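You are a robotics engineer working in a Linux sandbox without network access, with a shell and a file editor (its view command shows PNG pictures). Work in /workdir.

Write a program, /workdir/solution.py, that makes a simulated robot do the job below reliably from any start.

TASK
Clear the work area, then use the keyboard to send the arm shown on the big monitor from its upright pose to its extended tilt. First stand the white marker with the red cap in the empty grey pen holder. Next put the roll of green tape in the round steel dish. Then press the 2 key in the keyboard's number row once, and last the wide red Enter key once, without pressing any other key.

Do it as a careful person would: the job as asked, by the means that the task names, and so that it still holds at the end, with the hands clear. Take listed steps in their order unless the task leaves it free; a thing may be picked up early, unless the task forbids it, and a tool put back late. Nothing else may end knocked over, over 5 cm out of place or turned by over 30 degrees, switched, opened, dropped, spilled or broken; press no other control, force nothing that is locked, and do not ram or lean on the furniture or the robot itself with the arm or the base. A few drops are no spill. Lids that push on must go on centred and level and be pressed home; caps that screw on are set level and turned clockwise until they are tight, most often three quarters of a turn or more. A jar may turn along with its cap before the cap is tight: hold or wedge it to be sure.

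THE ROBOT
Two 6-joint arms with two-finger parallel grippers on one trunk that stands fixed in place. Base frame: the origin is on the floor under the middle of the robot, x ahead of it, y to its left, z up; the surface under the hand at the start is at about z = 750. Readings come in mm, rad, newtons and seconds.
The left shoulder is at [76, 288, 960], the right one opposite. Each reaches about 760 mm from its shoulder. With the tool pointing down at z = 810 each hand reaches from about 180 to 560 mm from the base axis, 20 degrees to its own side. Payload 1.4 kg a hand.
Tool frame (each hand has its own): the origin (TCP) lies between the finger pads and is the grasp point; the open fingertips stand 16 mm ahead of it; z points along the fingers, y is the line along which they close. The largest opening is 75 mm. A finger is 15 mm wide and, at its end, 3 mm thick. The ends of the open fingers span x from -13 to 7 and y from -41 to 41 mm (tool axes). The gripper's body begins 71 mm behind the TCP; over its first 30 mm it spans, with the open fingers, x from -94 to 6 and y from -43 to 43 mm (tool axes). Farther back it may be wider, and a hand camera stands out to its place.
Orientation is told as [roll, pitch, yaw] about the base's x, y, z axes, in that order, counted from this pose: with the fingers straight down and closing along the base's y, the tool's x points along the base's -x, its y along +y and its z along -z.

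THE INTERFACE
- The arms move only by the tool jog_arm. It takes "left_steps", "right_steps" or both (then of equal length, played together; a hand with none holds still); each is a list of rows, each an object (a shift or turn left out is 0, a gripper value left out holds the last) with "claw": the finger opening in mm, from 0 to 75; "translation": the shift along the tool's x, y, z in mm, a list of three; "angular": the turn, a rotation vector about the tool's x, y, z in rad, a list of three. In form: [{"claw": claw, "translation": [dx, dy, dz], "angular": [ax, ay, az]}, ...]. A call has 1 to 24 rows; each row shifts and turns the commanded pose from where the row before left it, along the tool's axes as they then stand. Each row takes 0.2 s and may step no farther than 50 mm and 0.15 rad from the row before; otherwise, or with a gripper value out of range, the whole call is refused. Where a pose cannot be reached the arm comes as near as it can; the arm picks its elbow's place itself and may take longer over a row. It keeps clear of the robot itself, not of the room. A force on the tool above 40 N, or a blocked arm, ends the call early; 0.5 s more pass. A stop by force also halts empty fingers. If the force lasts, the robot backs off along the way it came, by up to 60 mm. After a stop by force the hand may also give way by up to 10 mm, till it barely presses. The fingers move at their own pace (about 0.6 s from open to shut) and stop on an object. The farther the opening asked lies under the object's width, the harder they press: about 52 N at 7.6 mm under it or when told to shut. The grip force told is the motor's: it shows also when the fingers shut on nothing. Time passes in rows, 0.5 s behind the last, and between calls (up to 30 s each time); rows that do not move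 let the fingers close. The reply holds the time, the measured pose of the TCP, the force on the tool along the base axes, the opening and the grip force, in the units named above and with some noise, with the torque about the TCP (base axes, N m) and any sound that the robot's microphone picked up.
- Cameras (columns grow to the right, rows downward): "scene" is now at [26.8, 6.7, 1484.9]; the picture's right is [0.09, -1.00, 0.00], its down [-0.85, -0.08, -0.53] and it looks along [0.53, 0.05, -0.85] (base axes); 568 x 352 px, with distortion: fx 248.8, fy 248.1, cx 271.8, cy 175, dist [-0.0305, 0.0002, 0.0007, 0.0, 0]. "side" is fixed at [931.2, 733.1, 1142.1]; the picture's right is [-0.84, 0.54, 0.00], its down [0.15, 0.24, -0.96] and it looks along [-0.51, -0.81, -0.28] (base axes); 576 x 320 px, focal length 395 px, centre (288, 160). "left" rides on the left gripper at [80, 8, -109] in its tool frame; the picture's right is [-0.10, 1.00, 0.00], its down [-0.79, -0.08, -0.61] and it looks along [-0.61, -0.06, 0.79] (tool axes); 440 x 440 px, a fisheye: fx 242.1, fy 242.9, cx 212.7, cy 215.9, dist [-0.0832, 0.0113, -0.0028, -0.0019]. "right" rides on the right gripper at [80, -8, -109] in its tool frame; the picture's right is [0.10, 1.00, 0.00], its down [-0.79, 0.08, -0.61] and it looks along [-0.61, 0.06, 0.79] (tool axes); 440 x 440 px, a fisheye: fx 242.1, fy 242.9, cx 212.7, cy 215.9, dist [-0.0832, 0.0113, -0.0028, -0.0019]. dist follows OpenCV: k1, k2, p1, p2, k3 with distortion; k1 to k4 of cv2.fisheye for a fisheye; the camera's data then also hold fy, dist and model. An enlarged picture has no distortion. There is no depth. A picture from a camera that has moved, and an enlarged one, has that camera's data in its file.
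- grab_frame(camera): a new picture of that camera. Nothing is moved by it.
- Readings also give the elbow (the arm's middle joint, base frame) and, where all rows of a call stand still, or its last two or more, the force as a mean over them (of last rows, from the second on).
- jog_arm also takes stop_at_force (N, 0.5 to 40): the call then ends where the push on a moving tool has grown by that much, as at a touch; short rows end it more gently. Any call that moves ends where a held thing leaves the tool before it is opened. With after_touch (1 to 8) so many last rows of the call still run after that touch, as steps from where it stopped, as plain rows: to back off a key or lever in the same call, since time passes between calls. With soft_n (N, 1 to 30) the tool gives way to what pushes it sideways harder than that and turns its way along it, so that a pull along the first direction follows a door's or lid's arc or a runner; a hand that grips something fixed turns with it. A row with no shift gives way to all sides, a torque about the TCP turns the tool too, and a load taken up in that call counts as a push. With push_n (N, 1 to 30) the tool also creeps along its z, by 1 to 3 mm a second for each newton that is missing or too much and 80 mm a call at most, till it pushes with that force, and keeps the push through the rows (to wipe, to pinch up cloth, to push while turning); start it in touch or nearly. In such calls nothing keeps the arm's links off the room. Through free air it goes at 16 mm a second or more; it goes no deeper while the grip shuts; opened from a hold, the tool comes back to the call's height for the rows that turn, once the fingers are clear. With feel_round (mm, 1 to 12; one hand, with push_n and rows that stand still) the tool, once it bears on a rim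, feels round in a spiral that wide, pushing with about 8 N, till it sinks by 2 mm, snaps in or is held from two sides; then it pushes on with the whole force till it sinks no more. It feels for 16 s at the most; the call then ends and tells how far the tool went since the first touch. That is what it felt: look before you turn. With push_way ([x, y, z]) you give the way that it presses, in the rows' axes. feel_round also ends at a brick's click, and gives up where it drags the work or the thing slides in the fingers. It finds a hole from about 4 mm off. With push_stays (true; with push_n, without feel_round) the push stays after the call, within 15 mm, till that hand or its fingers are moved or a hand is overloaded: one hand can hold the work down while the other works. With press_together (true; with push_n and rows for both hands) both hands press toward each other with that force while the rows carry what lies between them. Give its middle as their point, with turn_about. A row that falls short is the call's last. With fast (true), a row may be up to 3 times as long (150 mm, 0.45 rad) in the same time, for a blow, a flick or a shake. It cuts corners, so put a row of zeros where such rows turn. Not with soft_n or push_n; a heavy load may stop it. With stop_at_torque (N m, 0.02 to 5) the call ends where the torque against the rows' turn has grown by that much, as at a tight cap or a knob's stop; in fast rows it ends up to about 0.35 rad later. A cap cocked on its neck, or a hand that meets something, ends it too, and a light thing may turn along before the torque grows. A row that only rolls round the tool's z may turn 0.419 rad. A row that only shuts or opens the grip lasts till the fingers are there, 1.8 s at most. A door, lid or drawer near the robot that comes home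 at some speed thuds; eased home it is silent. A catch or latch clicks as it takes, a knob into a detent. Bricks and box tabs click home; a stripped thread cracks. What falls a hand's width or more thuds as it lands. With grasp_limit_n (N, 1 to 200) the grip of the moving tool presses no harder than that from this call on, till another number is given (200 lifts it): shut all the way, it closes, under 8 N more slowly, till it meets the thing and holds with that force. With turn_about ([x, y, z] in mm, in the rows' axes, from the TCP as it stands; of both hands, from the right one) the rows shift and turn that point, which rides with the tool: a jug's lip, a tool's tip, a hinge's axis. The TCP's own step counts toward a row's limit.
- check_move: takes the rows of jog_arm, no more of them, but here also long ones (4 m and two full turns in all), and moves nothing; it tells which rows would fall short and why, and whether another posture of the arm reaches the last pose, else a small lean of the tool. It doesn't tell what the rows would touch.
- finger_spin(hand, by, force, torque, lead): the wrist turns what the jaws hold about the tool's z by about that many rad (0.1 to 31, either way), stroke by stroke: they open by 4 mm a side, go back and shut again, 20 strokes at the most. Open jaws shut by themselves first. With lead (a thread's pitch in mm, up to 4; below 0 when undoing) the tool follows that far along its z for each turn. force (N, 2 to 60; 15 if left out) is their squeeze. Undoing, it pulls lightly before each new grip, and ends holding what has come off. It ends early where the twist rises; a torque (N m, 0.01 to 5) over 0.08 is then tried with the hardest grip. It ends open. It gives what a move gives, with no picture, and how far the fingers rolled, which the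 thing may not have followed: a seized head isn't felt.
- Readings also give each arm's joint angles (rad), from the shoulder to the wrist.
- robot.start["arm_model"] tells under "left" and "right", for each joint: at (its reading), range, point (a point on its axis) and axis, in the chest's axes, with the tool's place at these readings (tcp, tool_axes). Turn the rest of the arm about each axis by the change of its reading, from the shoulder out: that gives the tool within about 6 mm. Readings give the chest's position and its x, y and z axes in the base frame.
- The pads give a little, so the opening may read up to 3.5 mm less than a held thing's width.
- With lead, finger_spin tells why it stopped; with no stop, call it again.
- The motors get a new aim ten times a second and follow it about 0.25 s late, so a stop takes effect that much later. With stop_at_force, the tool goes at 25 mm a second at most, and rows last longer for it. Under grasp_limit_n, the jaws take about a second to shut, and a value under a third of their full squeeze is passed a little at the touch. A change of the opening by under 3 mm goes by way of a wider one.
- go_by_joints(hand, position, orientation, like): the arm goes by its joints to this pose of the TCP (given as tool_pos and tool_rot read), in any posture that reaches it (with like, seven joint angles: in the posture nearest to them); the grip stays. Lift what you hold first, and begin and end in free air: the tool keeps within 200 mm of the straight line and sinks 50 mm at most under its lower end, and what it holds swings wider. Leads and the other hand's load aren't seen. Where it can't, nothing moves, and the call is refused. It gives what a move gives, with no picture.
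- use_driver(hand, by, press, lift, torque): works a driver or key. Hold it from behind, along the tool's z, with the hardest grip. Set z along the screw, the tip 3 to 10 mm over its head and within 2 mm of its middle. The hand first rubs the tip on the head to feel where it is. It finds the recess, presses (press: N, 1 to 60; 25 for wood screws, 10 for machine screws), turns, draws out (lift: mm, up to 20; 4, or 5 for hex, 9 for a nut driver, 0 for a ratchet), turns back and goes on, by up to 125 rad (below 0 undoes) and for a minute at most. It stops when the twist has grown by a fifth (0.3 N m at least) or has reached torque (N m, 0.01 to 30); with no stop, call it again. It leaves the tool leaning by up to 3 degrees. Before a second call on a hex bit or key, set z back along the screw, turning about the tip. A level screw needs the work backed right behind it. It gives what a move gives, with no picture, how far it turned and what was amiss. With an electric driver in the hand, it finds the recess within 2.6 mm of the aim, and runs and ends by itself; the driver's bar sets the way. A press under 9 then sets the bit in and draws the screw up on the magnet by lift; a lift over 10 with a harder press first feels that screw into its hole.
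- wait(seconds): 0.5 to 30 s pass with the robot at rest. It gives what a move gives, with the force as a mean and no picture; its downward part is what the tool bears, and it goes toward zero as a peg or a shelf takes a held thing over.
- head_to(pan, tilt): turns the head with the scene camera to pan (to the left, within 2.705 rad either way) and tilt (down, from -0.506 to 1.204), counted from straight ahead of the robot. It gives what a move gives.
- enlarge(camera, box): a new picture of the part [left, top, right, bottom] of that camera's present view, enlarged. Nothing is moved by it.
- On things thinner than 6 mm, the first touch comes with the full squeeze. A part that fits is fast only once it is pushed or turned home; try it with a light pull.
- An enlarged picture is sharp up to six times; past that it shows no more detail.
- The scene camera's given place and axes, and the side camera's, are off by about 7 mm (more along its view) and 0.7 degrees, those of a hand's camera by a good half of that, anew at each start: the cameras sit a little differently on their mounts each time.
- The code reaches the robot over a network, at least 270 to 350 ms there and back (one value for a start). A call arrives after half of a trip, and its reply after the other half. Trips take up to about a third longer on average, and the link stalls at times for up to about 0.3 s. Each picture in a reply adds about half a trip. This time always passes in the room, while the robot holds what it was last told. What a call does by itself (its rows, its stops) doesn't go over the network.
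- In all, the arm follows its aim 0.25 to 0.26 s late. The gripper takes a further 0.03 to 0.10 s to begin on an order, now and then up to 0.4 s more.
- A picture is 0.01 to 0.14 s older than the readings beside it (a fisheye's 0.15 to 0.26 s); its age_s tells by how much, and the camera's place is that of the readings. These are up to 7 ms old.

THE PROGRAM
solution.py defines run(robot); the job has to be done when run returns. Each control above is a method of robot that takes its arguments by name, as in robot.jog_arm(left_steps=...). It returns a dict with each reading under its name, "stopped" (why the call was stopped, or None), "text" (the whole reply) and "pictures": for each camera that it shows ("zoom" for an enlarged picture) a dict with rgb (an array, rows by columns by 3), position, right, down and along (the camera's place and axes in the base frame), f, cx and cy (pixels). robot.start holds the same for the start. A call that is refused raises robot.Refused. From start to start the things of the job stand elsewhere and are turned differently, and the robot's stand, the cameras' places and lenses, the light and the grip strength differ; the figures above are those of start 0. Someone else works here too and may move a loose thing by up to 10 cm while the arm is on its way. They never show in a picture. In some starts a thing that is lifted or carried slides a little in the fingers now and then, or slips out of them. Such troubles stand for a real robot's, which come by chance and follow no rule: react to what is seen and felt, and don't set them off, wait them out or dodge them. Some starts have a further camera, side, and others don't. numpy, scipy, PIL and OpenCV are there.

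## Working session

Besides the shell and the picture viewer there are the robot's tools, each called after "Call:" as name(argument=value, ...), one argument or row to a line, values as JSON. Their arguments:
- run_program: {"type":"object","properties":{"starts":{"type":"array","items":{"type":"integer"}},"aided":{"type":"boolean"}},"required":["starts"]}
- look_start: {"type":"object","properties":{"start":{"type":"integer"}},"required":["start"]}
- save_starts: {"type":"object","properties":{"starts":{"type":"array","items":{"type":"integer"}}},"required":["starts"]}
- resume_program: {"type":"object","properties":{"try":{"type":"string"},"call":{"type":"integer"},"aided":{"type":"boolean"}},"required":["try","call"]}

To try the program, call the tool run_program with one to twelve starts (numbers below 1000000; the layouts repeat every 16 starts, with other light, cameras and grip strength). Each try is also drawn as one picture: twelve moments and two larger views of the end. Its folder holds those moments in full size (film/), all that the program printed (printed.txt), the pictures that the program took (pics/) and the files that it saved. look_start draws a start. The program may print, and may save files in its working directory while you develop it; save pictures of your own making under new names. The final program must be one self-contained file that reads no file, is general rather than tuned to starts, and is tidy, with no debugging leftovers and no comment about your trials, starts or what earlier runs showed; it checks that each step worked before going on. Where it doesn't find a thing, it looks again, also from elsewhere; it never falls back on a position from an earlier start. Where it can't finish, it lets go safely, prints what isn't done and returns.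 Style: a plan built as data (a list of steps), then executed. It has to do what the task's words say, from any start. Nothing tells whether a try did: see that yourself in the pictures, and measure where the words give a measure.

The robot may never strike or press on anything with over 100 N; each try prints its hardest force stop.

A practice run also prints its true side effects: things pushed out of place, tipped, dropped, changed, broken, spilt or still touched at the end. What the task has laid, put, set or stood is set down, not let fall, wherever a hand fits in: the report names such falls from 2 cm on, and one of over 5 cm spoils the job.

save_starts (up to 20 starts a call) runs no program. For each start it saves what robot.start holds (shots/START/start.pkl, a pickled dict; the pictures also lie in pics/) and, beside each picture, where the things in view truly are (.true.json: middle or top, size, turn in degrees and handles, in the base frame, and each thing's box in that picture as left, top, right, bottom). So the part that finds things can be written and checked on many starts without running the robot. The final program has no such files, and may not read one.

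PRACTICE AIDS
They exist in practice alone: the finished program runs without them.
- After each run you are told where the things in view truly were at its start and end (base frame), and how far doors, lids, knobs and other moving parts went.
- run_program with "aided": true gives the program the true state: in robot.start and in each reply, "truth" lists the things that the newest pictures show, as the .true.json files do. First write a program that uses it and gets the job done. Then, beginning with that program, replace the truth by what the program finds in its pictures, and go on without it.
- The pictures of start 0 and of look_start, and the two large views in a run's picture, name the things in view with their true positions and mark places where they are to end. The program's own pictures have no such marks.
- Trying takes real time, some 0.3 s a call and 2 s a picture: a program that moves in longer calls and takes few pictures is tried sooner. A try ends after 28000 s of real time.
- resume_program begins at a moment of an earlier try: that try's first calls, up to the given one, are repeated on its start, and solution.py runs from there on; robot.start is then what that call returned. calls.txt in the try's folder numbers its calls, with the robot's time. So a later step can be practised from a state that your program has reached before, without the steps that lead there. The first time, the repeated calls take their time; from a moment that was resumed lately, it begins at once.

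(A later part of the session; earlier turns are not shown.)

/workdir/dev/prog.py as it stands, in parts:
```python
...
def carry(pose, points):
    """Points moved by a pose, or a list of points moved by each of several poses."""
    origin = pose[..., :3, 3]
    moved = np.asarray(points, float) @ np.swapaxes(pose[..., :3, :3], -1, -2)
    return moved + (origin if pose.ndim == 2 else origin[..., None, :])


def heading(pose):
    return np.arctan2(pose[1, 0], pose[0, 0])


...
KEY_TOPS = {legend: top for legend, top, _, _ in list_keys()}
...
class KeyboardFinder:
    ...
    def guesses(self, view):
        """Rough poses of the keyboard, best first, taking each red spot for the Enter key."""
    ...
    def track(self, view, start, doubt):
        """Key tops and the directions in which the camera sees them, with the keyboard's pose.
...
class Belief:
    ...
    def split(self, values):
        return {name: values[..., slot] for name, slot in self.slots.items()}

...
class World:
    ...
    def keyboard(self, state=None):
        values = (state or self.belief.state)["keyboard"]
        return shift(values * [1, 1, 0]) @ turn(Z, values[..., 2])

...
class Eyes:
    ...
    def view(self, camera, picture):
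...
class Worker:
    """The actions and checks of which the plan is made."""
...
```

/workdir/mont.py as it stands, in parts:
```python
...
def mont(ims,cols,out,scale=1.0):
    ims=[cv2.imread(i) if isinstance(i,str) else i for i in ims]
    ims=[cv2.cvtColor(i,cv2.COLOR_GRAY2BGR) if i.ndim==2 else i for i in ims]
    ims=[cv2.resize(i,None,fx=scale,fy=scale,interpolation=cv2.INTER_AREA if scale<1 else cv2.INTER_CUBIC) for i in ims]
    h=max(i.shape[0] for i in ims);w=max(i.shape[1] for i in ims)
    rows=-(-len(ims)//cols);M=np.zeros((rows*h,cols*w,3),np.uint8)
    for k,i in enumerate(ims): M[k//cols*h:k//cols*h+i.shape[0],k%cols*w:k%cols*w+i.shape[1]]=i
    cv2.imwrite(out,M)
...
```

```bash
cd /workdir; tail -50 runs/007_start26/diag.txt | cut -c1-220; cat dev/replay.py; cat mont.py
```

```text
[198 324s] spot_keyboard right -> True kb [ 612.2 -196.1 -135.1] j [-0.3 -0.1  0.7 -0.3 -1.1 -0.3] root [ 0.2 -3.   3.9] m [-0.9 -8.  -1.3  0.4 -0.   0.2] play [ 1.5 -0.2 -0.1  0.   0.  -0.5]
[199 327s] slide right [ 608.8 -196.7  816.2] -> None miss [-2.6  0.5 -3. ] lag [ 1.  18.6 10.7  2.2  3.6  2.4] F [7.9, 3.1, -1.8]
[201 328s] spot_keyboard right -> True kb [ 612.2 -196.3 -135.1] j [-0.2 -0.1  0.8 -0.3 -1.1 -0.3] root [ 0.2 -3.1  4.2] m [-0.8 -8.  -1.3  0.4 -0.   0.2] play [ 1.4  0.   0.4  0.3  0.4 -0.3]
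[202 331s] slide right [ 608.8 -196.9  816.2] -> None miss [-1.7  0.3 -1.9] lag [ 1.  18.6 10.7  2.2  3.6  2.4] F [-0.1, 1.0, -0.7]
[204 332s] spot_keyboard right -> True kb [ 612.2 -196.3 -135.1] j [-0.2 -0.1  0.8 -0.3 -1.1 -0.3] root [ 0.2 -3.2  4.2] m [-0.8 -8.  -1.3  0.4 -0.   0.1] play [ 1.1  0.2  0.   0.1  0.2 -0.2]
[205 335s] SOUND heard: click
[206 337s] slide right [ 611.4 -194.4  921.5] -> None miss [-0.9 -1.4 -6.4] lag [ 1.  12.5 13.  11.2  3.6  2.4] F [-10.2, -2.4, -4.1]
[210 344s] read_monitor -> (2,0.00) 
[210 344s] PRINT Done: press the 2 key
[213 347s] spot_keyboard scene -> True kb [ 612.1 -196.1 -135.1]
[213 347s] set_fingers right 0 -> None 0.0
[214 352s] go right [ 430.8 -323.1  844.5] -> None miss [ 0.8 -3.2  1.2] lag [ 4.1 10.6  2.9  8.2  2.4  1.6] F [-0.6, 0.3, 2.0]
[215 354s] slide right [ 430.8 -323.1  844.5] -> None miss [-1.8 -1.4 -0.6] lag [ 5.1 11.4  2.9  5.6  2.4  1.6] F [-5.9, 1.9, 0.4]
[217 355s] spot_keyboard right -> False kb [ 612.1 -196.1 -135.1] j [-0.2 -0.1  0.8 -0.3 -1.1 -0.3] root [ 0.3 -3.3  4.2] m [-0.8 -8.  -1.3  0.4 -0.   0.1] play [ 1.1  0.2  0.1  0.2  0.2 -0.2]
[217 355s] PRINT Setback: the hand's camera does not make out the keys
[218 358s] slide right [ 428.2 -323.5  912.9] -> None miss [-3.3 -1.1 -2.7] lag [ 5.1 10.1 10.1  6.7  2.4  1.6] F [-3.9, 0.1, -3.9]
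[222 364s] read_monitor -> (2,0.01) 
[226 371s] read_monitor -> (2,0.01) 
[230 377s] read_monitor -> (2,0.01) 
[234 384s] spot_keyboard scene -> True kb [ 612.1 -196.  -135.1]
[234 384s] set_fingers right 0 -> None 0.0
[235 390s] go right [ 430.8 -323.   844.5] -> None miss [-1.1 -0.1 -0.4] lag [1.5 8.2 9.3 9.5 8.  8. ] F [-0.1, -0.7, 1.7]
[236 391s] slide right [ 430.8 -323.   844.5] -> None miss [-2.3 -0.3 -0.1] lag [1.5 8.2 9.3 4.6 7.4 4.8] F [-3.9, 0.5, -0.5]
[238 393s] spot_keyboard right -> False kb [ 612.1 -196.  -135.1] j [-0.2 -0.1  0.8 -0.3 -1.1 -0.3] root [ 0.3 -3.4  4.2] m [-0.8 -8.  -1.3  0.4 -0.   0.1] play [ 1.1  0.2  0.1  0.2  0.2 -0.3]
[238 393s] PRINT Setback: the hand's camera does not make out the keys
[239 395s] slide right [ 428.7 -323.3  914.5] -> None miss [-1.7 -0.6 -1.9] lag [ 1.5  6.2 12.   8.9  7.4  4.8] F [-0.9, 1.2, -2.5]
[243 402s] read_monitor -> (2,0.01) 
[247 408s] read_monitor -> (2,0.01) 
[251 414s] read_monitor -> (2,0.01) 
[255 421s] spot_keyboard scene -> True kb [ 612.1 -195.9 -135.1]
[255 421s] set_fingers right 0 -> None 0.0
[256 427s] go right [ 430.8 -323.   844.5] -> None miss [-2.2 -1.4 -1.9] lag [ 4.1 12.9  4.8  4.   6.6  3. ] F [-1.4, 0.0, 2.3]
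[257 429s] slide right [ 430.8 -323.   844.5] -> None miss [-3.   1.3 -3.5] lag [ 1.8 11.4 10.7  8.1  6.6  3.1] F [-7.0, 0.4, -0.4]
[259 430s] spot_keyboard right -> False kb [ 612.1 -195.9 -135.1] j [-0.1 -0.1  0.8 -0.3 -1.1 -0.2] root [ 0.4 -3.4  4.2] m [-0.8 -8.  -1.3  0.4 -0.   0.1] play [ 1.1  0.2  0.1  0.2  0.2 -0.3]
[259 430s] PRINT Setback: the hand's camera does not make out the keys
[260 433s] slide right [ 428.1 -321.7  911.2] -> None miss [-1.1 -0.1 -0.3] lag [ 1.8  7.8 12.4 10.9  6.6  3.1] F [-0.1, -0.1, -2.7]
[264 439s] read_monitor -> (2,0.01) 
[268 445s] read_monitor -> (2,0.01) 
[272 452s] read_monitor -> (2,0.01) 
[276 458s] spot_keyboard scene -> True kb [ 612.1 -195.9 -135.1]
[276 458s] set_fingers right 0 -> None 0.0
[277 464s] go right [ 430.8 -322.9  844.5] -> None miss [-3.4 -0.4 -1.6] lag [ 3.4 13.9  5.1  4.6  7.6  7. ] F [0.2, 0.0, 2.0]
[278 466s] slide right [ 430.8 -322.9  844.5] -> None miss [-4.3 -0.4 -4.4] lag [ 3.4 15.6  5.1  4.6  6.2  7. ] F [-4.4, 0.5, 0.5]
[280 467s] spot_keyboard right -> False kb [ 612.1 -195.9 -135.1] j [-0.1 -0.1  0.8 -0.3 -1.1 -0.2] root [ 0.4 -3.5  4.3] m [-0.8 -8.  -1.3  0.4 -0.   0.1] play [ 1.1  0.2  0.1  0.2  0.2 -0.3]
[280 467s] PRINT Setback: the hand's camera does not make out the keys
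[281 470s] slide right [ 426.6 -323.3  910.2] -> None miss [-2.1  0.  -1.1] lag [ 3.4 11.  10.8  9.3  6.2  7. ] F [-2.1, 0.6, -3.2]
[285 476s] read_monitor -> (2,0.01) 
[289 483s] read_monitor -> (2,0.01) 
[293 489s] read_monitor -> (2,0.01) 
[294 494s] PRINT Not done: press the Enter key
"""Replays a recorded run offline against the present program, as long as the calls agree by name."""
import sys,pickle,harness,prog
from harness import *
class End(BaseException): pass
class Play:
    class Refused(Exception): pass
    def __init__(s,folder): s.L=pickle.load(open(folder+'/log.pkl','rb'));s.start=s.L[0][2];s.i=1
    def __getattr__(s,name):
        def f(**k):
            if s.i>=len(s.L) or s.L[s.i][0]!=name or s.L[s.i][1].get('camera')!=k.get('camera'): raise End(f'diverged at {s.i}: {name}')
            r=s.L[s.i][2];s.i+=1
            if isinstance(r,str): raise s.Refused(r)
            return r
        return f
if __name__=='__main__':
    try: prog.run(Rec(Play(sys.argv[1])))
    except End as e: print(e)
    save('/workdir/pics')
import sys,cv2,numpy as np
def mont(ims,cols,out,scale=1.0):
    ims=[cv2.imread(i) if isinstance(i,str) else i for i in ims]
    ims=[cv2.cvtColor(i,cv2.COLOR_GRAY2BGR) if i.ndim==2 else i for i in ims]
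    ims=[cv2.resize(i,None,fx=scale,fy=scale,interpolation=cv2.INTER_AREA if scale<1 else cv2.INTER_CUBIC) for i in ims]
    h=max(i.shape[0] for i in ims);w=max(i.shape[1] for i in ims)
    rows=-(-len(ims)//cols);M=np.zeros((rows*h,cols*w,3),np.uint8)
    for k,i in enumerate(ims): M[k//cols*h:k//cols*h+i.shape[0],k%cols*w:k%cols*w+i.shape[1]]=i
    cv2.imwrite(out,M)
if __name__=='__main__': mont(sys.argv[3:],int(sys.argv[1]),'/workdir/pics/m.png',float(sys.argv[2]))
```

```bash
cd /workdir; python - <<'P'
import pickle,cv2,numpy as np
from mont import mont
ims=[]
L=pickle.load(open('runs/007_start26/log.pkl','rb'))
for n in (204,217):
    c,a,r=L[n-1];print(c,a)
    for k,p in r['pictures'].items(): ims.append(np.array(p['rgb'])[:,:,::-1].copy())
for s in (16,22,1,2,3,5,7):
    L=pickle.load(open(f'runs/007_start{s}/log.pkl','rb'))
    idx=[i for i,(c,a,r) in enumerate(L) if isinstance(r,dict) and r.get('heard')]
    c,a,r=L[idx[-1]-1];print(s,c,a,L[idx[-1]][2]['heard'])
    for k,p in r['pictures'].items(): ims.append(np.array(p['rgb'])[:,:,::-1].copy())
mont(ims,3,'pics/m.png')
P
```

```text
grab_frame {'camera': 'right'}
grab_frame {'camera': 'right'}
16 grab_frame {'camera': 'left'} click
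22 grab_frame {'camera': 'left'} click
1 grab_frame {'camera': 'left'} click
2 grab_frame {'camera': 'left'} click
3 grab_frame {'camera': 'left'} click
5 grab_frame {'camera': 'left'} click
7 grab_frame {'camera': 'left'} click
```

View /workdir/pics/m.png

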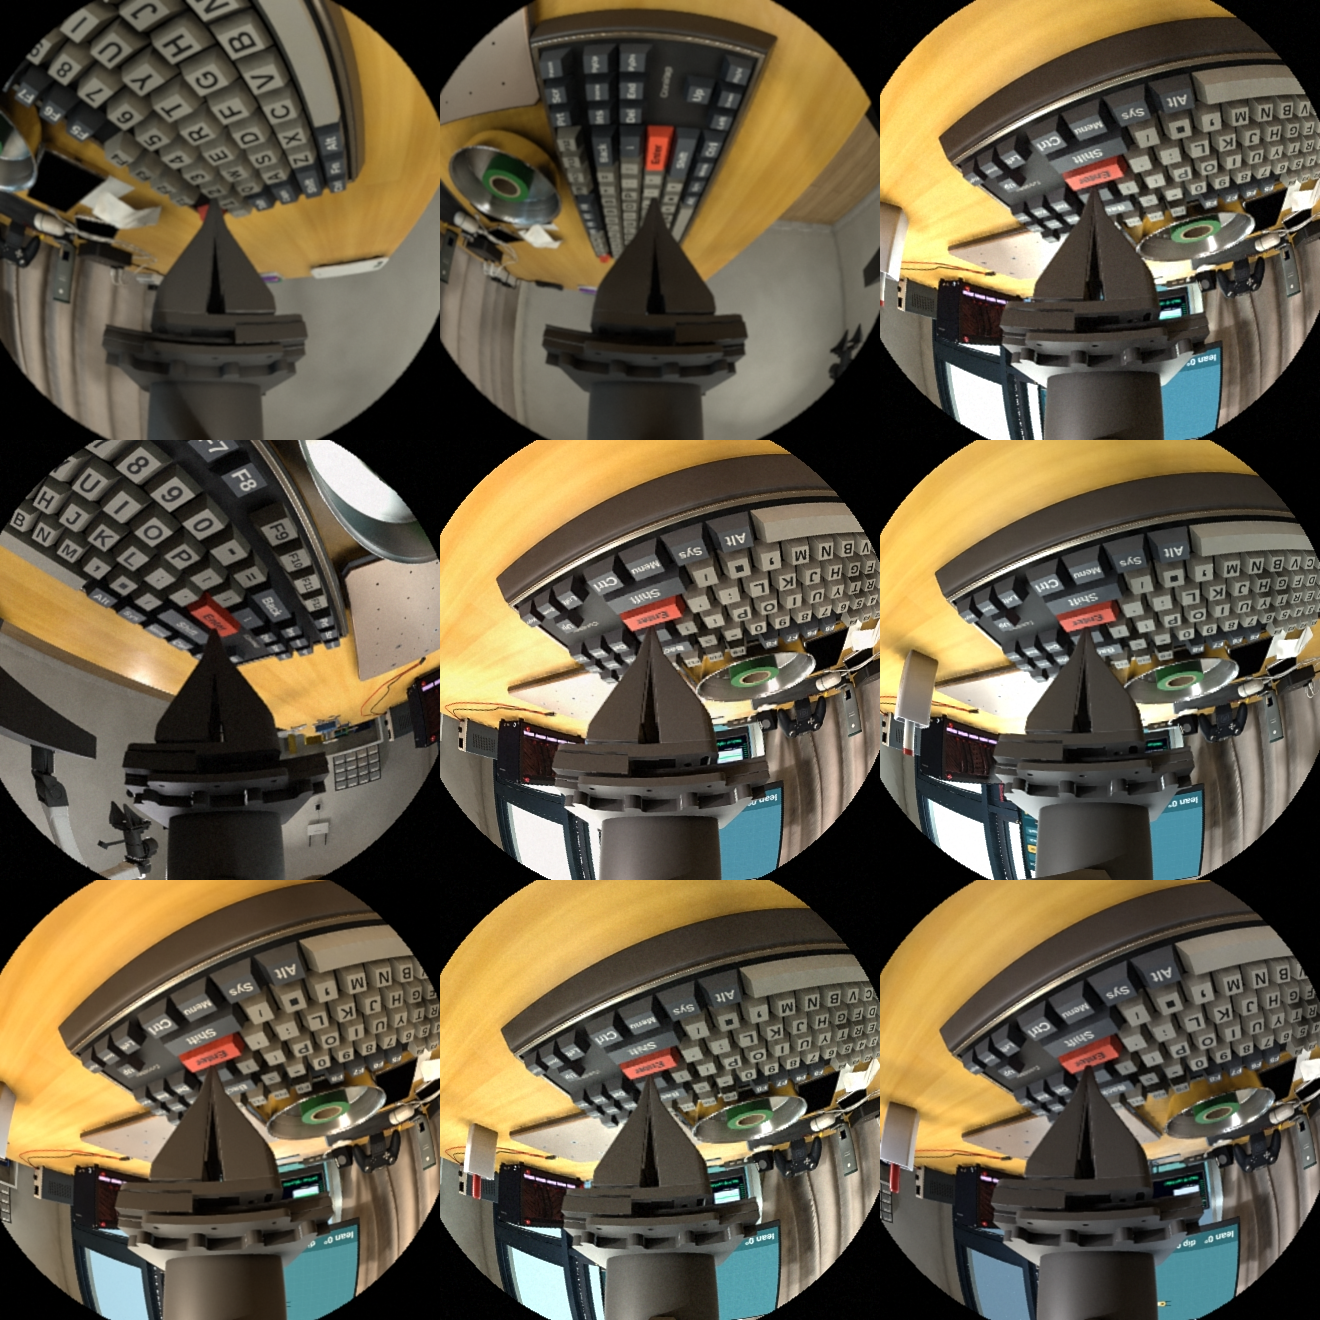

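```bash
cd /workdir; sed -n '/Done: find/,/Done: stand/p' runs/007_start22/diag.txt | sed 's/lag \[[^]]*\]//' | cut -c1-230
```

```text
[63 109s] PRINT Done: find the things and calibrate the arms
[64 109s] spot scene pen holder -> True s match 0.96 sup 91 at [ 534.  -303.4  797. ] h 150 ERR [-9.   1.6  0. ]
[65 109s] spot scene marker -> True s match 0.95 sup 114 at [ 690.6 -224.1  758.7] h 28 ERR [-11.4   1.9  -0.3]
[66 115s] go right [ 489.7 -313.5  955.1] -> None miss [ 0.1  1.8 -1.2]  F [1.0, 1.2, 0.2]
[68 116s] spot right pen holder -> True r match 0.85 sup 67 at [ 533.2 -305.4  796.9] h 149 ERR [-9.8 -0.4 -0.1]
[69 119s] go right [ 609.6 -248.9  907.2] -> None miss [-1.2  0.7  1. ]  F [-12.7, -0.1, -1.6]
[71 120s] spot right marker -> True r match 0.84 sup 79 at [ 690.6 -225.8  758.6] h 28 ERR [-11.4   0.2  -0.4]
[71 120s] choose_way marker -> (right,..,None) 
[71 120s] > take right marker ..
[72 123s] set_fingers right 46.00 -> None 45.9
[73 127s] go right [ 645.2 -254.9  825.1] -> None miss [2.4 1.  2. ]  F [-12.2, 0.8, -1.1]
[74 127s] spot scene pen holder -> True s match 0.92 sup 83 at [ 533.3 -305.3  796.9] h -31 ERR [-9.7 -0.3 -0.1]
[76 129s] spot right marker -> True r match 0.98 sup 101 at [ 693.4 -227.   758.2] h 28 ERR [-8.6 -1.  -0.8]
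[80 136s] slide right [ 650.4 -253.4  792. ] -> None miss [-0.9 -0.7 -1.1]  F [-3.3, -0.7, -1.1]
[81 138s] slide right [ 651.1 -252.5  768.4] -> None miss [ 0.2  0.3 -0.5]  F [8.2, -1.0, 1.2]
[82 139s] set_fingers right 0 -> None 0.0
[83 140s] set_fingers right 46.00 -> None 46.2
[83 140s] PRINT Setback: the fingers missed the marker
[84 142s] slide right [ 643.9 -248.2  838.1] -> None miss [-0.8  1.8 -2. ]  F [-11.8, 0.0, -2.2]
[86 148s] spot scene pen holder -> True s match 0.96 sup 91 at [ 534.2 -305.4  797. ] h 150 ERR [-8.8 -0.4  0. ]
[88 153s] go right [ 474.6 -327.2 1036. ] -> None miss [ 1.5 -0.3 -2.6]  F [-1.1, 1.0, -0.9]
[92 158s] spot scene pen holder -> True s match 0.94 sup 87 at [ 534.2 -305.4  797. ] h 150 ERR [-8.8 -0.4  0. ]
[93 158s] spot scene marker -> True s match 0.95 sup 116 at [ 642.5 -167.7  758.7] h 34 ERR [-8.5 -2.7 -0.3]
[94 163s] go right [ 500.5 -309.4  964.5] -> None miss [ 0.1 -0.6 -0. ]  F [-1.2, 0.9, -1.3]
[96 165s] spot right pen holder -> True r match 0.85 sup 67 at [ 534.  -305.5  797. ] h 150 ERR [-9.  -0.5 -0. ]
[97 168s] go right [ 585.1 -188.8  911.9] -> None miss [1.3 0.5 0.9]  F [-10.8, -2.5, -2.8]
[99 169s] spot right marker -> True r match 0.89 sup 93 at [ 642.8 -167.5  758.6] h 34 ERR [-8.2 -2.5 -0.4]
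[99 169s] choose_way marker -> (right,..,None) 
[99 169s] > take right marker ..
[99 169s] set_fingers right 46.00 -> None 46.2
[100 174s] go right [ 596.6 -196.5  825.1] -> None miss [-0.4 -2.3 -3. ]  F [1.6, 1.2, 0.0]
[101 174s] spot scene pen holder -> False s match 0.45 sup -8
[103 176s] spot right marker -> True r match 0.89 sup 75 at [ 643.6 -168.2  758.4] h 34 ERR [-7.4 -3.2 -0.6]
[107 183s] slide right [ 600.7 -195.6  792.2] -> None miss [-1.9 -0.9 -1.7]  F [-3.7, -0.4, -2.2]
[108 184s] slide right [ 601.8 -195.2  768.6] -> None miss [-0.9  0.4 -0.7]  F [-4.3, -0.9, 1.8]
[109 186s] set_fingers right 0 -> None 15.5
[110 188s] slide right [ 597.2 -197.   825. ] -> None miss [-4.3 -0.8 -6.6]  F [0.5, 0.2, -2.8]
[113 190s] spot_load right -> True r match 0.81 sup 30 | s match 0.98 sup 75 pinch [-44.9  -0.1   1.5] tilt 39.8 x [-7.7 -0.1 -6.4] y [-0. 10. -0.] w 15.5 ERR [-8.  -2.8  0.2]
[113 190s] > stow right
[114 197s] go right [ 530.3 -313.4  983.5] -> None miss [-1.7  0.1 -8.5]  F [1.5, -1.1, 1.7]
[115 197s] spot scene pen holder -> True s match 0.90 sup 70 at [ 534.  -305.3  797. ] h -30 ERR [-9.  -0.3  0. ]
[117 199s] spot right pen holder -> False r match 0.00 sup 0
[117 199s] go right [ 530.3 -313.4  983.5] -> None miss [-1.9  0.3 -8.8]  F [0.6, -0.6, 1.5]
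[120 201s] spot_load right -> True r match 0.85 sup 35 | s match 1.00 sup 86 pinch [-46.7  -0.5   0.3] tilt 39.2 x [-7.7  0.1 -6.3] y [ 0.1 10.  -0. ] w 15.5 ERR [-8.4 -0.3 -1.2]
[123 206s] slide right [ 530.3 -312.   977.3] -> None miss [-1.1  0.3 -2.2]  F [-3.1, 2.5, -2.0]
[124 209s] slide right [ 530.3 -312.   877.3] -> None miss [-2.7  0.7 -2.2]  F [1.0, -0.3, 2.0]
[125 210s] set_fingers right 46.00 -> None 46.5
[126 212s] slide right [ 515.7 -343.7  915.7] -> None miss [-1.1  1.5  1.1]  F [-3.2, 3.6, -1.7]
[127 214s] slide right [ 514.6 -342.2  950. ] -> None miss [-0.6  1.  -2.1]  F [-0.2, 0.8, -3.1]
[129 218s] spot scene pen holder -> True s match 0.87 sup 73 at [ 534.  -305.2  797.1] h 150 ERR [-9.  -0.2  0.1]
[131 223s] go right [ 477.9 -335.3 1032.9] -> None miss [-1.2 -2.5 -1.6]  F [-3.5, 0.1, -2.8]
[133 224s] PRINT Done: stand the marker in the pen holder
```

```bash
cd /workdir; for s in 2 3; do echo == $s; sed -n '1,/Done: find/p' runs/007_start$s/diag.txt | grep -v "^\[.*slide" | sed 's/lag \[[^]]*\].*//; s/root.*//' | cut -c1-150; done
```

```text
== 2
[9 12s] spot_keyboard scene [508.  389.1   0. ] -> True kb [509.3 390.2 -89.1]
[12 14s] spot scene marker [ 559.  -380.   758.7] 50 -> True s match 0.85 sup 83 at [ 525.9 -341.8  758.7] h -47 ERR [-2.1 -1.8 -0.3]
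[15 17s] spot scene pen holder [619. 397. 797.] 50 -> False s match 0.35 sup -27
[16 17s] spot scene pen holder [ 478. -782.  797.] 50 -> False s match 0.25 sup -44
[17 17s] spot scene pen holder [490. -95. 797.] 50 -> True s match 0.65 sup 27 at [503.3 -94.3 797. ] h 106 ERR [-5.7 -4.3  0. ]
[20 21s] spot scene tape [652.    1.  759.5] 50 -> True s match 0.97 sup 96 at [640.8   0.4 772.9] h 2 ERR [-5.2 -2.6 -2.1]
[23 23s] spot scene dish [631.  238.  791.5] 50 -> True s match 0.96 sup 76 at [633.4 236.4 791.5] h -4 ERR [-11.6  -3.6   0. ]
[23 23s] set_fingers left 75.00 -> None 74.9
[25 25s] spot_fingertips left -> False l match 0.71 sup 58 m [0. 0. 0. 0. 0. 0.]
[26 30s] go left [457.5 318.4 936.2] -> None miss [-3.  -0.9 -2.8] 
[28 31s] spot_keyboard left -> True kb [516.9 391.5 -89.3] j [-0.3 -0.5 -0.   0.4 -1.4  1. ] 
[30 33s] spot_fingertips left -> False l match 0.71 sup 56 m [-0.7 -0.4 -1.4 -0.   0.   0.1]
[31 37s] go left [382.6 175.9 944.4] -> None miss [ 1.2 -2.5  1. ] 
[33 39s] spot_keyboard left -> True kb [517.5 394.5 -89.4] j [ 0.1  0.5 -0.4 -0.1 -1.   1.6] 
[35 41s] spot_fingertips left -> True l match 0.92 sup 114 m [ 3.2 -1.9 -6.4 -0.1  0.3  0.2]
[36 47s] go left [399.4 415.5 931.2] -> None miss [-1.3 -0.6 -1.4] 
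[38 48s] spot_keyboard left -> True kb [517.4 395.4 -89.5] j [ 0.2  0.3  0.2 -0.5 -1.2  1.9] 
[40 50s] spot_fingertips left -> True l match 0.80 sup 81 m [ 3.6 -1.3 -6.4  0.1  0.1  0. ]
[41 56s] go left [489.3 209.1 881.5] -> None miss [-0.5  0.7  1.9] 
[43 58s] spot_keyboard left -> True kb [517.5 394.9 -89.6] j [ 0.2  0.5  0.7 -1.3 -1.2  1.9] 
[45 64s] set_fingers right 75.00 -> None 74.9
[47 66s] spot_fingertips right -> True r match 0.92 sup 113 m [-1.2 -2.4 -5.   0.1 -0.   0.1]
[49 74s] go right [415.3 213.1 940.5] -> None miss [ 2.4 -1.4  3.4] 
[51 75s] spot_keyboard right -> True kb [516.6 395.1 -89.6] j [-0.2  0.3  0.3  2.2  1.3 -0.8] 
[53 77s] spot_fingertips right -> False r match 0.71 sup 57 m [-1.1 -2.3 -5.   0.1 -0.   0. ]
[54 82s] go right [480.4 142.8 913.1] -> None miss [ 2.3 -0.1  0.8] 
[56 84s] spot_keyboard right -> False kb [516.6 395.1 -89.6] j [-0.2  0.3  0.3  2.2  1.3 -0.8] 
[58 86s] spot_fingertips right -> True r match 0.99 sup 131 m [-1.2 -2.2 -5.1  0.1 -0.   0. ]
[58 86s] PRINT Setback: the right hand has no place to look from
[62 96s] spot_keyboard scene -> True kb [516.6 395.  -89.5]
[63 96s] spot scene marker -> True s match 0.94 sup 104 at [ 527.8 -337.2  758.8] h -47 ERR [-0.2  2.8 -0.2]
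[64 96s] spot scene pen holder -> False s match 0.60 sup 17
[67 99s] spot scene pen holder [628. 403. 797.] 50 -> False s match 0.36 sup -25
[68 99s] spot scene pen holder [493. -92. 797.] 50 -> True s match 0.63 sup 23 at [507.  -89.9 797. ] h 106 ERR [-2.   0.1  0. ]
[69 99s] spot scene tape -> True s match 0.93 sup 88 at [647.    3.8 771.1] h 4 ERR [ 1.   0.8 -3.9]
[70 99s] spot scene dish -> True s match 0.98 sup 78 at [639.4 239.8 791.6] h -4 ERR [-5.6 -0.2  0.1]
[70 99s] set_fingers right 75.00 -> None 74.9
[72 103s] spot_fingertips right -> True r match 0.92 sup 113 m [-1.2 -2.3 -5.2  0.1 -0.   0.1]
[74 111s] go right [429.4 206.9 944.3] -> None miss [ 1.   3.  -0.2] 
[76 112s] spot_keyboard right -> True kb [516.6 395.  -89.5] j [-0.2  0.3  0.1  2.4  1.4 -0.8] 
[78 114s] spot_fingertips right -> True r match 0.77 sup 74 m [-1.2 -2.2 -5.2  0.1 -0.   0.1]
[79 120s] go right [458.9 148.4 922.3] -> None miss [ 0.7  0.2 -5.2] 
[81 121s] spot_keyboard right -> True kb [516.4 393.2 -89.8] j [ 0.1  0.3 -0.3  3.6  2.  -0.6] 
[82 126s] go right [401.9 232.6 941. ] -> None miss [ 0.4  0.2 -2.4] 
[84 127s] spot_keyboard right -> True kb [516.4 393.2 -89.8] j [ 0.2  0.3 -0.4  3.6  2.  -0.5] 
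[85 131s] go right [380.  205.4 906.9] -> None miss [-0.4 -0.6 -3.4] 
[87 132s] spot_keyboard right -> False kb [516.4 393.2 -89.8] j [ 0.2  0.3 -0.4  3.6  2.  -0.5] 
[88 136s] go right [429.4 200.1 941.7] -> None miss [-0.1 -0.7 -4.4] 
[90 137s] spot_keyboard right -> True kb [516.5 393.2 -89.8] j [ 0.3  0.5 -0.4  3.4  2.  -0.4] 
[93 147s] PRINT Done: find the things and calibrate the arms
== 3
[9 13s] spot_keyboard scene [514.  335.1   0. ] -> True kb [509.8 343.1 -89.4]
[12 16s] spot scene marker [ 427.  -437.   758.7] 50 -> True s match 0.95 sup 121 at [ 440.8 -395.6  758.8] h -109 ERR [-3.2 -1.6 -0.2]
[15 18s] spot scene pen holder [619. 352. 797.] 50 -> False s match 0.33 sup -31
[18 22s] spot scene pen holder [451. 805. 797.] 50 -> False s match 0.24 sup -45
[21 25s] spot scene pen holder [ 388. -176.  797.] 50 -> True s match 0.81 sup 57 at [ 382.6 -165.7  797. ] h 46 ERR [-9.4  3.3  0. ]
[24 28s] spot scene tape [652.  -50.  759.5] 50 -> True s match 0.98 sup 97 at [638.6 -47.9 774.7] h -1 ERR [-7.4 -0.9 -0.3]
[27 30s] spot scene dish [634.  190.  791.5] 50 -> True s match 0.96 sup 76 at [633.8 188.6 791.5] h -3 ERR [-11.2  -1.4   0. ]
[27 30s] set_fingers left 75.00 -> None 75.2
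[29 33s] spot_fingertips left -> True l match 1.00 sup 134 m [-0.5 -1.   2.4  0.   0.   0.1]
[30 37s] go left [457.9 274.9 936.2] -> None miss [ 1.  -1.5  2.7] 
[32 38s] spot_keyboard left -> True kb [507.2 344.9 -89.3] j [-0.1  0.4  0.3  3.3  0.2  0.2] 
[34 41s] spot_fingertips left -> False l match 0.62 sup 32 m [-0.4 -0.8  2.5  0.1 -0.   0.1]
[35 45s] go left [364.  141.3 944.6] -> None miss [2.2 0.8 0.3] 
[37 46s] spot_keyboard left -> True kb [506.8 344.7 -89.4] j [0.2 0.3 0.5 3.5 0.8 0.7] 
[39 48s] spot_fingertips left -> True l match 0.95 sup 120 m [-1.1 -0.7  2.5  0.1  0.2  0.4]
[40 55s] go left [399.5 376.1 931.3] -> None miss [-0.6 -0.4 -3.7] 
[42 56s] spot_keyboard left -> True kb [506.5 345.2 -89.5] j [0.3 0.1 1.  3.2 0.8 0.8] 
[43 62s] go left [471.  153.5 876.9] -> None miss [-1.  -2.2  2.7] 
[45 64s] spot_keyboard left -> True kb [506.9 345.  -89.5] j [0.4 0.3 1.4 2.6 0.8 0.9] 
[47 71s] set_fingers right 75.00 -> None 75.2
[49 72s] spot_fingertips right -> True r match 0.92 sup 114 m [ 3.4 -1.1 -1.   0.   0.1  0.1]
[51 81s] go right [425.  168.2 943.8] -> None miss [-1.4  0.4  1.1] 
[53 82s] spot_keyboard right -> False kb [506.9 345.  -89.5] j [0. 0. 0. 0. 0. 0.] 
[55 84s] spot_fingertips right -> True r match 1.00 sup 134 m [ 3.4 -1.1 -1.   0.   0.1  0.1]
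[56 89s] go right [392.  175.  948.1] -> None miss [ 0.9  2.5 -1.5] 
[58 90s] spot_keyboard right -> False kb [506.9 345.  -89.5] j [0. 0. 0. 0. 0. 0.] 
[59 94s] go right [410.  191.1 929.1] -> None miss [ 0.4 -0.8  0.4] 
[61 96s] spot_keyboard right -> False kb [506.9 345.  -89.5] j [0. 0. 0. 0. 0. 0.] 
[62 100s] go right [437.2  87.5 926. ] -> None miss [0.9 1.5 1.8] 
[64 102s] spot_keyboard right -> False kb [506.9 345.  -89.5] j [0. 0. 0. 0. 0. 0.] 
[65 105s] go right [466.5 159.6 923.6] -> None miss [-0.1 -0.9 -5.3] 
[67 106s] spot_keyboard right -> False kb [506.9 345.  -89.5] j [0. 0. 0. 0. 0. 0.] 
[68 110s] go right [389.2 156.  897.3] -> None miss [-1.2 -0.6  0.3] 
[70 111s] spot_keyboard right -> False kb [506.9 345.  -89.5] j [0. 0. 0. 0. 0. 0.] 
[71 114s] go right [388.4 219.4 908.2] -> None miss [-0.2 -0.1 -5. ] 
[73 116s] spot_keyboard right -> False kb [506.9 345.  -89.5] j [0. 0. 0. 0. 0. 0.] 
[74 119s] go right [407.1 101.1 945.4] -> None miss [ 2.9  0.1 -1.9] 
[76 120s] spot_keyboard right -> False kb [506.9 345.  -89.5] j [0. 0. 0. 0. 0. 0.] 
[77 124s] go right [397.7 216.8 932.1] -> None miss [ 1.   0.3 -1.6] 
[79 125s] spot_keyboard right -> False kb [506.9 345.  -89.5] j [0. 0. 0. 0. 0. 0.] 
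[79 125s] PRINT Setback: the right hand's camera does not make out the keyboard and its fingers
[83 135s] spot_keyboard scene -> True kb [506.9 345.1 -89.5]
[84 135s] spot scene marker -> True s match 0.96 sup 123 at [ 436.2 -393.3  758.8] h -110 ERR [-7.8  0.7 -0.2]
[85 135s] spot scene pen holder -> True s match 0.86 sup 65 at [ 387.6 -165.9  797. ] h 46 ERR [-4.4  3.1  0. ]
[86 135s] spot scene tape -> True s match 0.98 sup 98 at [642.8 -43.6 773.3] h 1 ERR [-3.2  3.4 -1.7]
[87 135s] spot scene dish -> True s match 0.96 sup 76 at [636.9 192.8 791.6] h -4 ERR [-8.1  2.8  0.1]
[87 135s] set_fingers right 75.00 -> None 75.2
[89 139s] spot_fingertips right -> True r match 0.93 sup 114 m [ 3.3 -1.1 -1.   0.   0.1  0.1]
[91 147s] go right [423.9 176.7 927.6] -> None miss [ 0.8 -2.2 -0.8] 
[93 149s] spot_keyboard right -> False kb [513.1 347.9 -89.5] j [0. 0. 0. 0. 0. 0.] 
[95 151s] spot_fingertips right -> True r match 1.00 sup 134 m [ 3.3 -1.1 -1.   0.   0.1  0.1]
[96 156s] go right [392.4 205.8 903.6] -> None miss [ 0.1  1.6 -5.5] 
[98 157s] spot_keyboard right -> True kb [511.3 346.2 -89.6] j [-0.5  0.9  0.7  3.8  1.2 -3.7] 
[99 161s] go right [436.4 171.9 943.6] -> None miss [-1.3 -1.9 -8.8] 
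[101 163s] spot_keyboard right -> True kb [511.6 343.4 -90. ] j [ 0.1 -0.   0.6  5.6  1.4 -2.5] 
[102 168s] go right [467.4  93.5 939.6] -> None miss [-1.4 -1.6 -2.5] 
[104 169s] spot_keyboard right -> True kb [511.7 342.9 -90. ] j [ 0.1  0.2  0.4  6.   1.5 -2.5] 
[105 174s] go right [394.8 215.  919. ] -> None miss [-0.7  0.5  1.3] 
[107 175s] spot_keyboard right -> True kb [511.6 342.9 -90. ] j [ 0.1  0.1  0.4  6.1  1.5 -2.5] 
[110 185s] PRINT Done: find the things and calibrate the arms
```

```bash
cd /workdir; cat > dev/show.py <<'P'
import pickle,sys,numpy as np
sys.path.insert(0,'/workdir')
from mont import mont
L=pickle.load(open(f'/workdir/runs/{sys.argv[1]}/log.pkl','rb'))
ims=[]
for n in map(int,sys.argv[4:]):
    c,a,r=L[n-1];print(n,c,{k:np.round(v) if k=='box' else v for k,v in a.items() if 'steps' not in k})
    for k,p in r['pictures'].items(): ims.append(np.array(p['rgb'])[:,:,::-1].copy())
mont(ims,int(sys.argv[2]),'/workdir/pics/m.png',float(sys.argv[3]))
P
python dev/show.py 007_start3 3 1 53 58 61 64 70 98
```

```text
53 grab_frame {'camera': 'right'}
58 grab_frame {'camera': 'right'}
61 grab_frame {'camera': 'right'}
64 grab_frame {'camera': 'right'}
70 grab_frame {'camera': 'right'}
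98 grab_frame {'camera': 'right'}
```

View /workdir/pics/m.png

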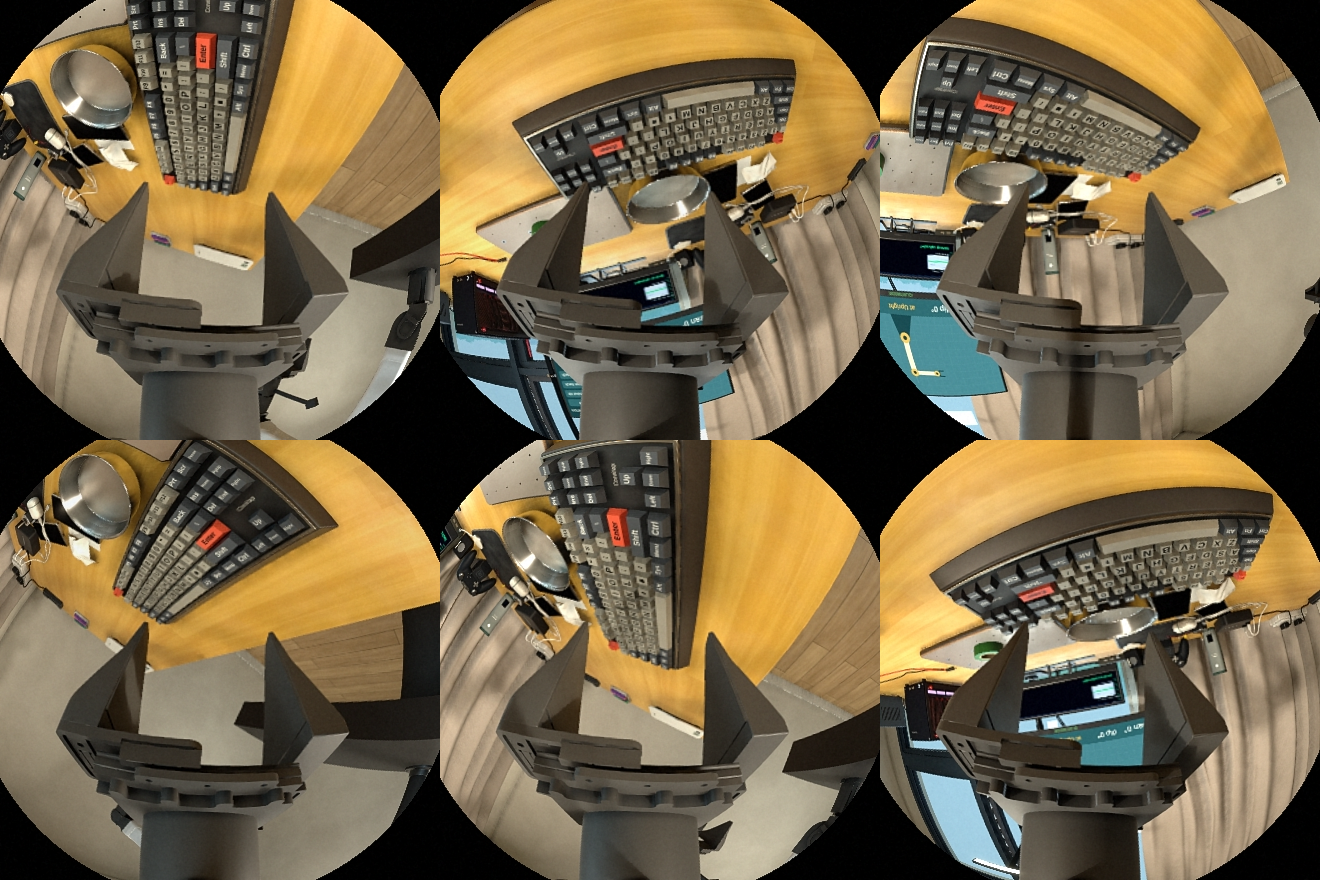

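```bash
cd /workdir/dev; cat > t_cal3.py <<'P'
import pickle,sys,time,prog
from prog import *
np.set_printoptions(precision=1,suppress=True,linewidth=200)
class R: pass
def setup(L):
    r=R();r.start=L[0][2];w=Worker(r);return w
def setstate(w,name,val):
    b=w.world.belief;b.estimate[0][b.slots[name]]=val;b.state=b.split(b.estimate[0])
if __name__=='__main__':
  L=pickle.load(open('../runs/007_start3/log.pkl','rb'))
  for cal in (0,1):
    w=setup(L);setstate(w,'keyboard',[511.6,342.9,np.radians(-90)] if cal else [506.9,345,np.radians(-89.5)])
    if cal: setstate(w,('right','joints'),np.radians([.1,.1,.4,6.1,1.5,-2.5]))
    setstate(w,('right','mount'),[3.3,-1.1,-1,0,0,0])
    for n in (53,58,61,64,67,70,73,76,79,93,98):
        r=L[n-1][2];w.world.readings.update(L[n-2][2]);w.world.readings.update(r)
        v=w.eyes.view('right',r['pictures']['right']);kf=w.eyes.keyboard_finder
        out=[]
        for d in (40,70):
            s=kf.track(v,w.world.keyboard(),d);out.append(None if s is None else (len(s[0]),carry(s[2],KEY_TOPS['U'])-carry(w.world.keyboard(),KEY_TOPS['U'])))
        t=time.time();g=kf.guesses(v)
        out.append([(p[:2,3],round(np.degrees(heading(p))),bool(kf.track(v,p,20))) for p in g])
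        print(cal,n,out,round(time.time()-t,1))
P
python t_cal3.py
```

```text
0 53 [None, None, [(array([531.3, 383.8]), -93, True), (array([689.9, 726.8]), -108, False)]] 0.6
0 58 [(67, array([ 7.8, 33.5, 34.1])), None, [(array([540.3, 374.8]), -93, True), (array([767. , 653.2]), -120, False)]] 0.9
0 61 [None, None, [(array([543.3, 377.8]), -93, True), (array([807.8, 688.5]), -126, False)]] 0.5
0 64 [None, None, [(array([531.3, 389.8]), -93, False), (array([673.6, 782.9]), -105, False)]] 0.5
0 67 [None, None, [(array([514. , 383.1]), -90, True), (array([649.6, 737.9]), -105, False)]] 0.5
0 70 [None, None, [(array([632. , 344.2]), -120, False), (array([739.3, 866.5]), -99, False)]] 0.5
0 73 [None, None, [(array([547.3, 374.5]), -99, False), (array([767. , 735.3]), -117, False)]] 0.5
0 76 [None, None, [(array([571.3, 383.5]), -99, False), (array([720.1, 793.5]), -102, False)]] 0.5
0 79 [(63, array([ 3.4, 33.4, 31. ])), None, [(array([548.4, 378. ]), -96, True), (array([793.6, 672.6]), -123, False)]] 0.4
0 93 [None, None, [(array([539.4, 381. ]), -96, False), (array([717.9, 757.2]), -111, False)]] 0.5
0 98 [(58, array([ 1.7, 31.2, 30.3])), None, [(array([551.4, 369. ]), -96, True), (array([867.9, 650.2]), -132, False)]] 0.9
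1 53 [(58, array([-12.1,  -1.8,   4.4])), (58, array([-12.1,  -1.8,   4.4])), [(array([499. , 338.1]), -90, True), (array([573.3, 599.8]), -93, False)]] 0.6
1 58 [(67, array([-15.7,  -3.2,   4.9])), (67, array([-15.7,  -3.2,   4.9])), [(array([487.6, 339.8]), -87, True), (array([712.9, 489.5]), -141, False)]] 0.8
1 61 [(59, array([-10.8,  -4.8,   5.4])), (59, array([-10.8,  -4.8,   5.4])), [(array([505. , 338.1]), -90, True), (array([727.9, 492.5]), -141, False)]] 0.5
1 64 [(53, array([-9.5, -2.3,  2.8])), (53, array([-9.5, -2.3,  2.8])), [(array([499. , 338.1]), -90, True), (array([576.3, 599.8]), -93, False)]] 0.4
1 67 [(60, array([-12. ,   1.2,   4.4])), (60, array([-12. ,   1.2,   4.4])), [(array([499. , 344.1]), -90, True), (array([573.3, 605.8]), -93, False)]] 0.4
1 70 [(48, array([-11.2,  -2.4,   6.5])), (48, array([-11.2,  -2.4,   6.5])), [(array([502. , 341.1]), -90, True), (array([635.9, 585.8]), -108, False)]] 0.5
1 73 [(59, array([-12.4,  -3. ,   7.3])), (59, array([-12.4,  -3. ,   7.3])), [(array([502. , 338.1]), -90, True), (array([682.6, 555.6]), -123, False)]] 0.5
1 76 [None, None, [(array([499. , 335.1]), -90, False), (array([626.9, 570.8]), -108, False)]] 0.5
1 79 [(63, array([-14.4,  -2.2,   5.7])), (63, array([-14.4,  -2.2,   5.7])), [(array([502. , 341.1]), -90, True), (array([692.5, 527. ]), -129, False)]] 0.4
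1 93 [(55, array([-11.9,  -1.8,   4.4])), (55, array([-11.9,  -1.8,   4.4])), [(array([499. , 338.1]), -90, True), (array([595.3, 593.5]), -99, False)]] 0.5
1 98 [(58, array([-15.5,  -2.1,   6.5])), (58, array([-15.5,  -2.1,   6.5])), [(array([493.6, 336.8]), -87, True), (array([698.5, 530. ]), -129, False)]] 0.8
```

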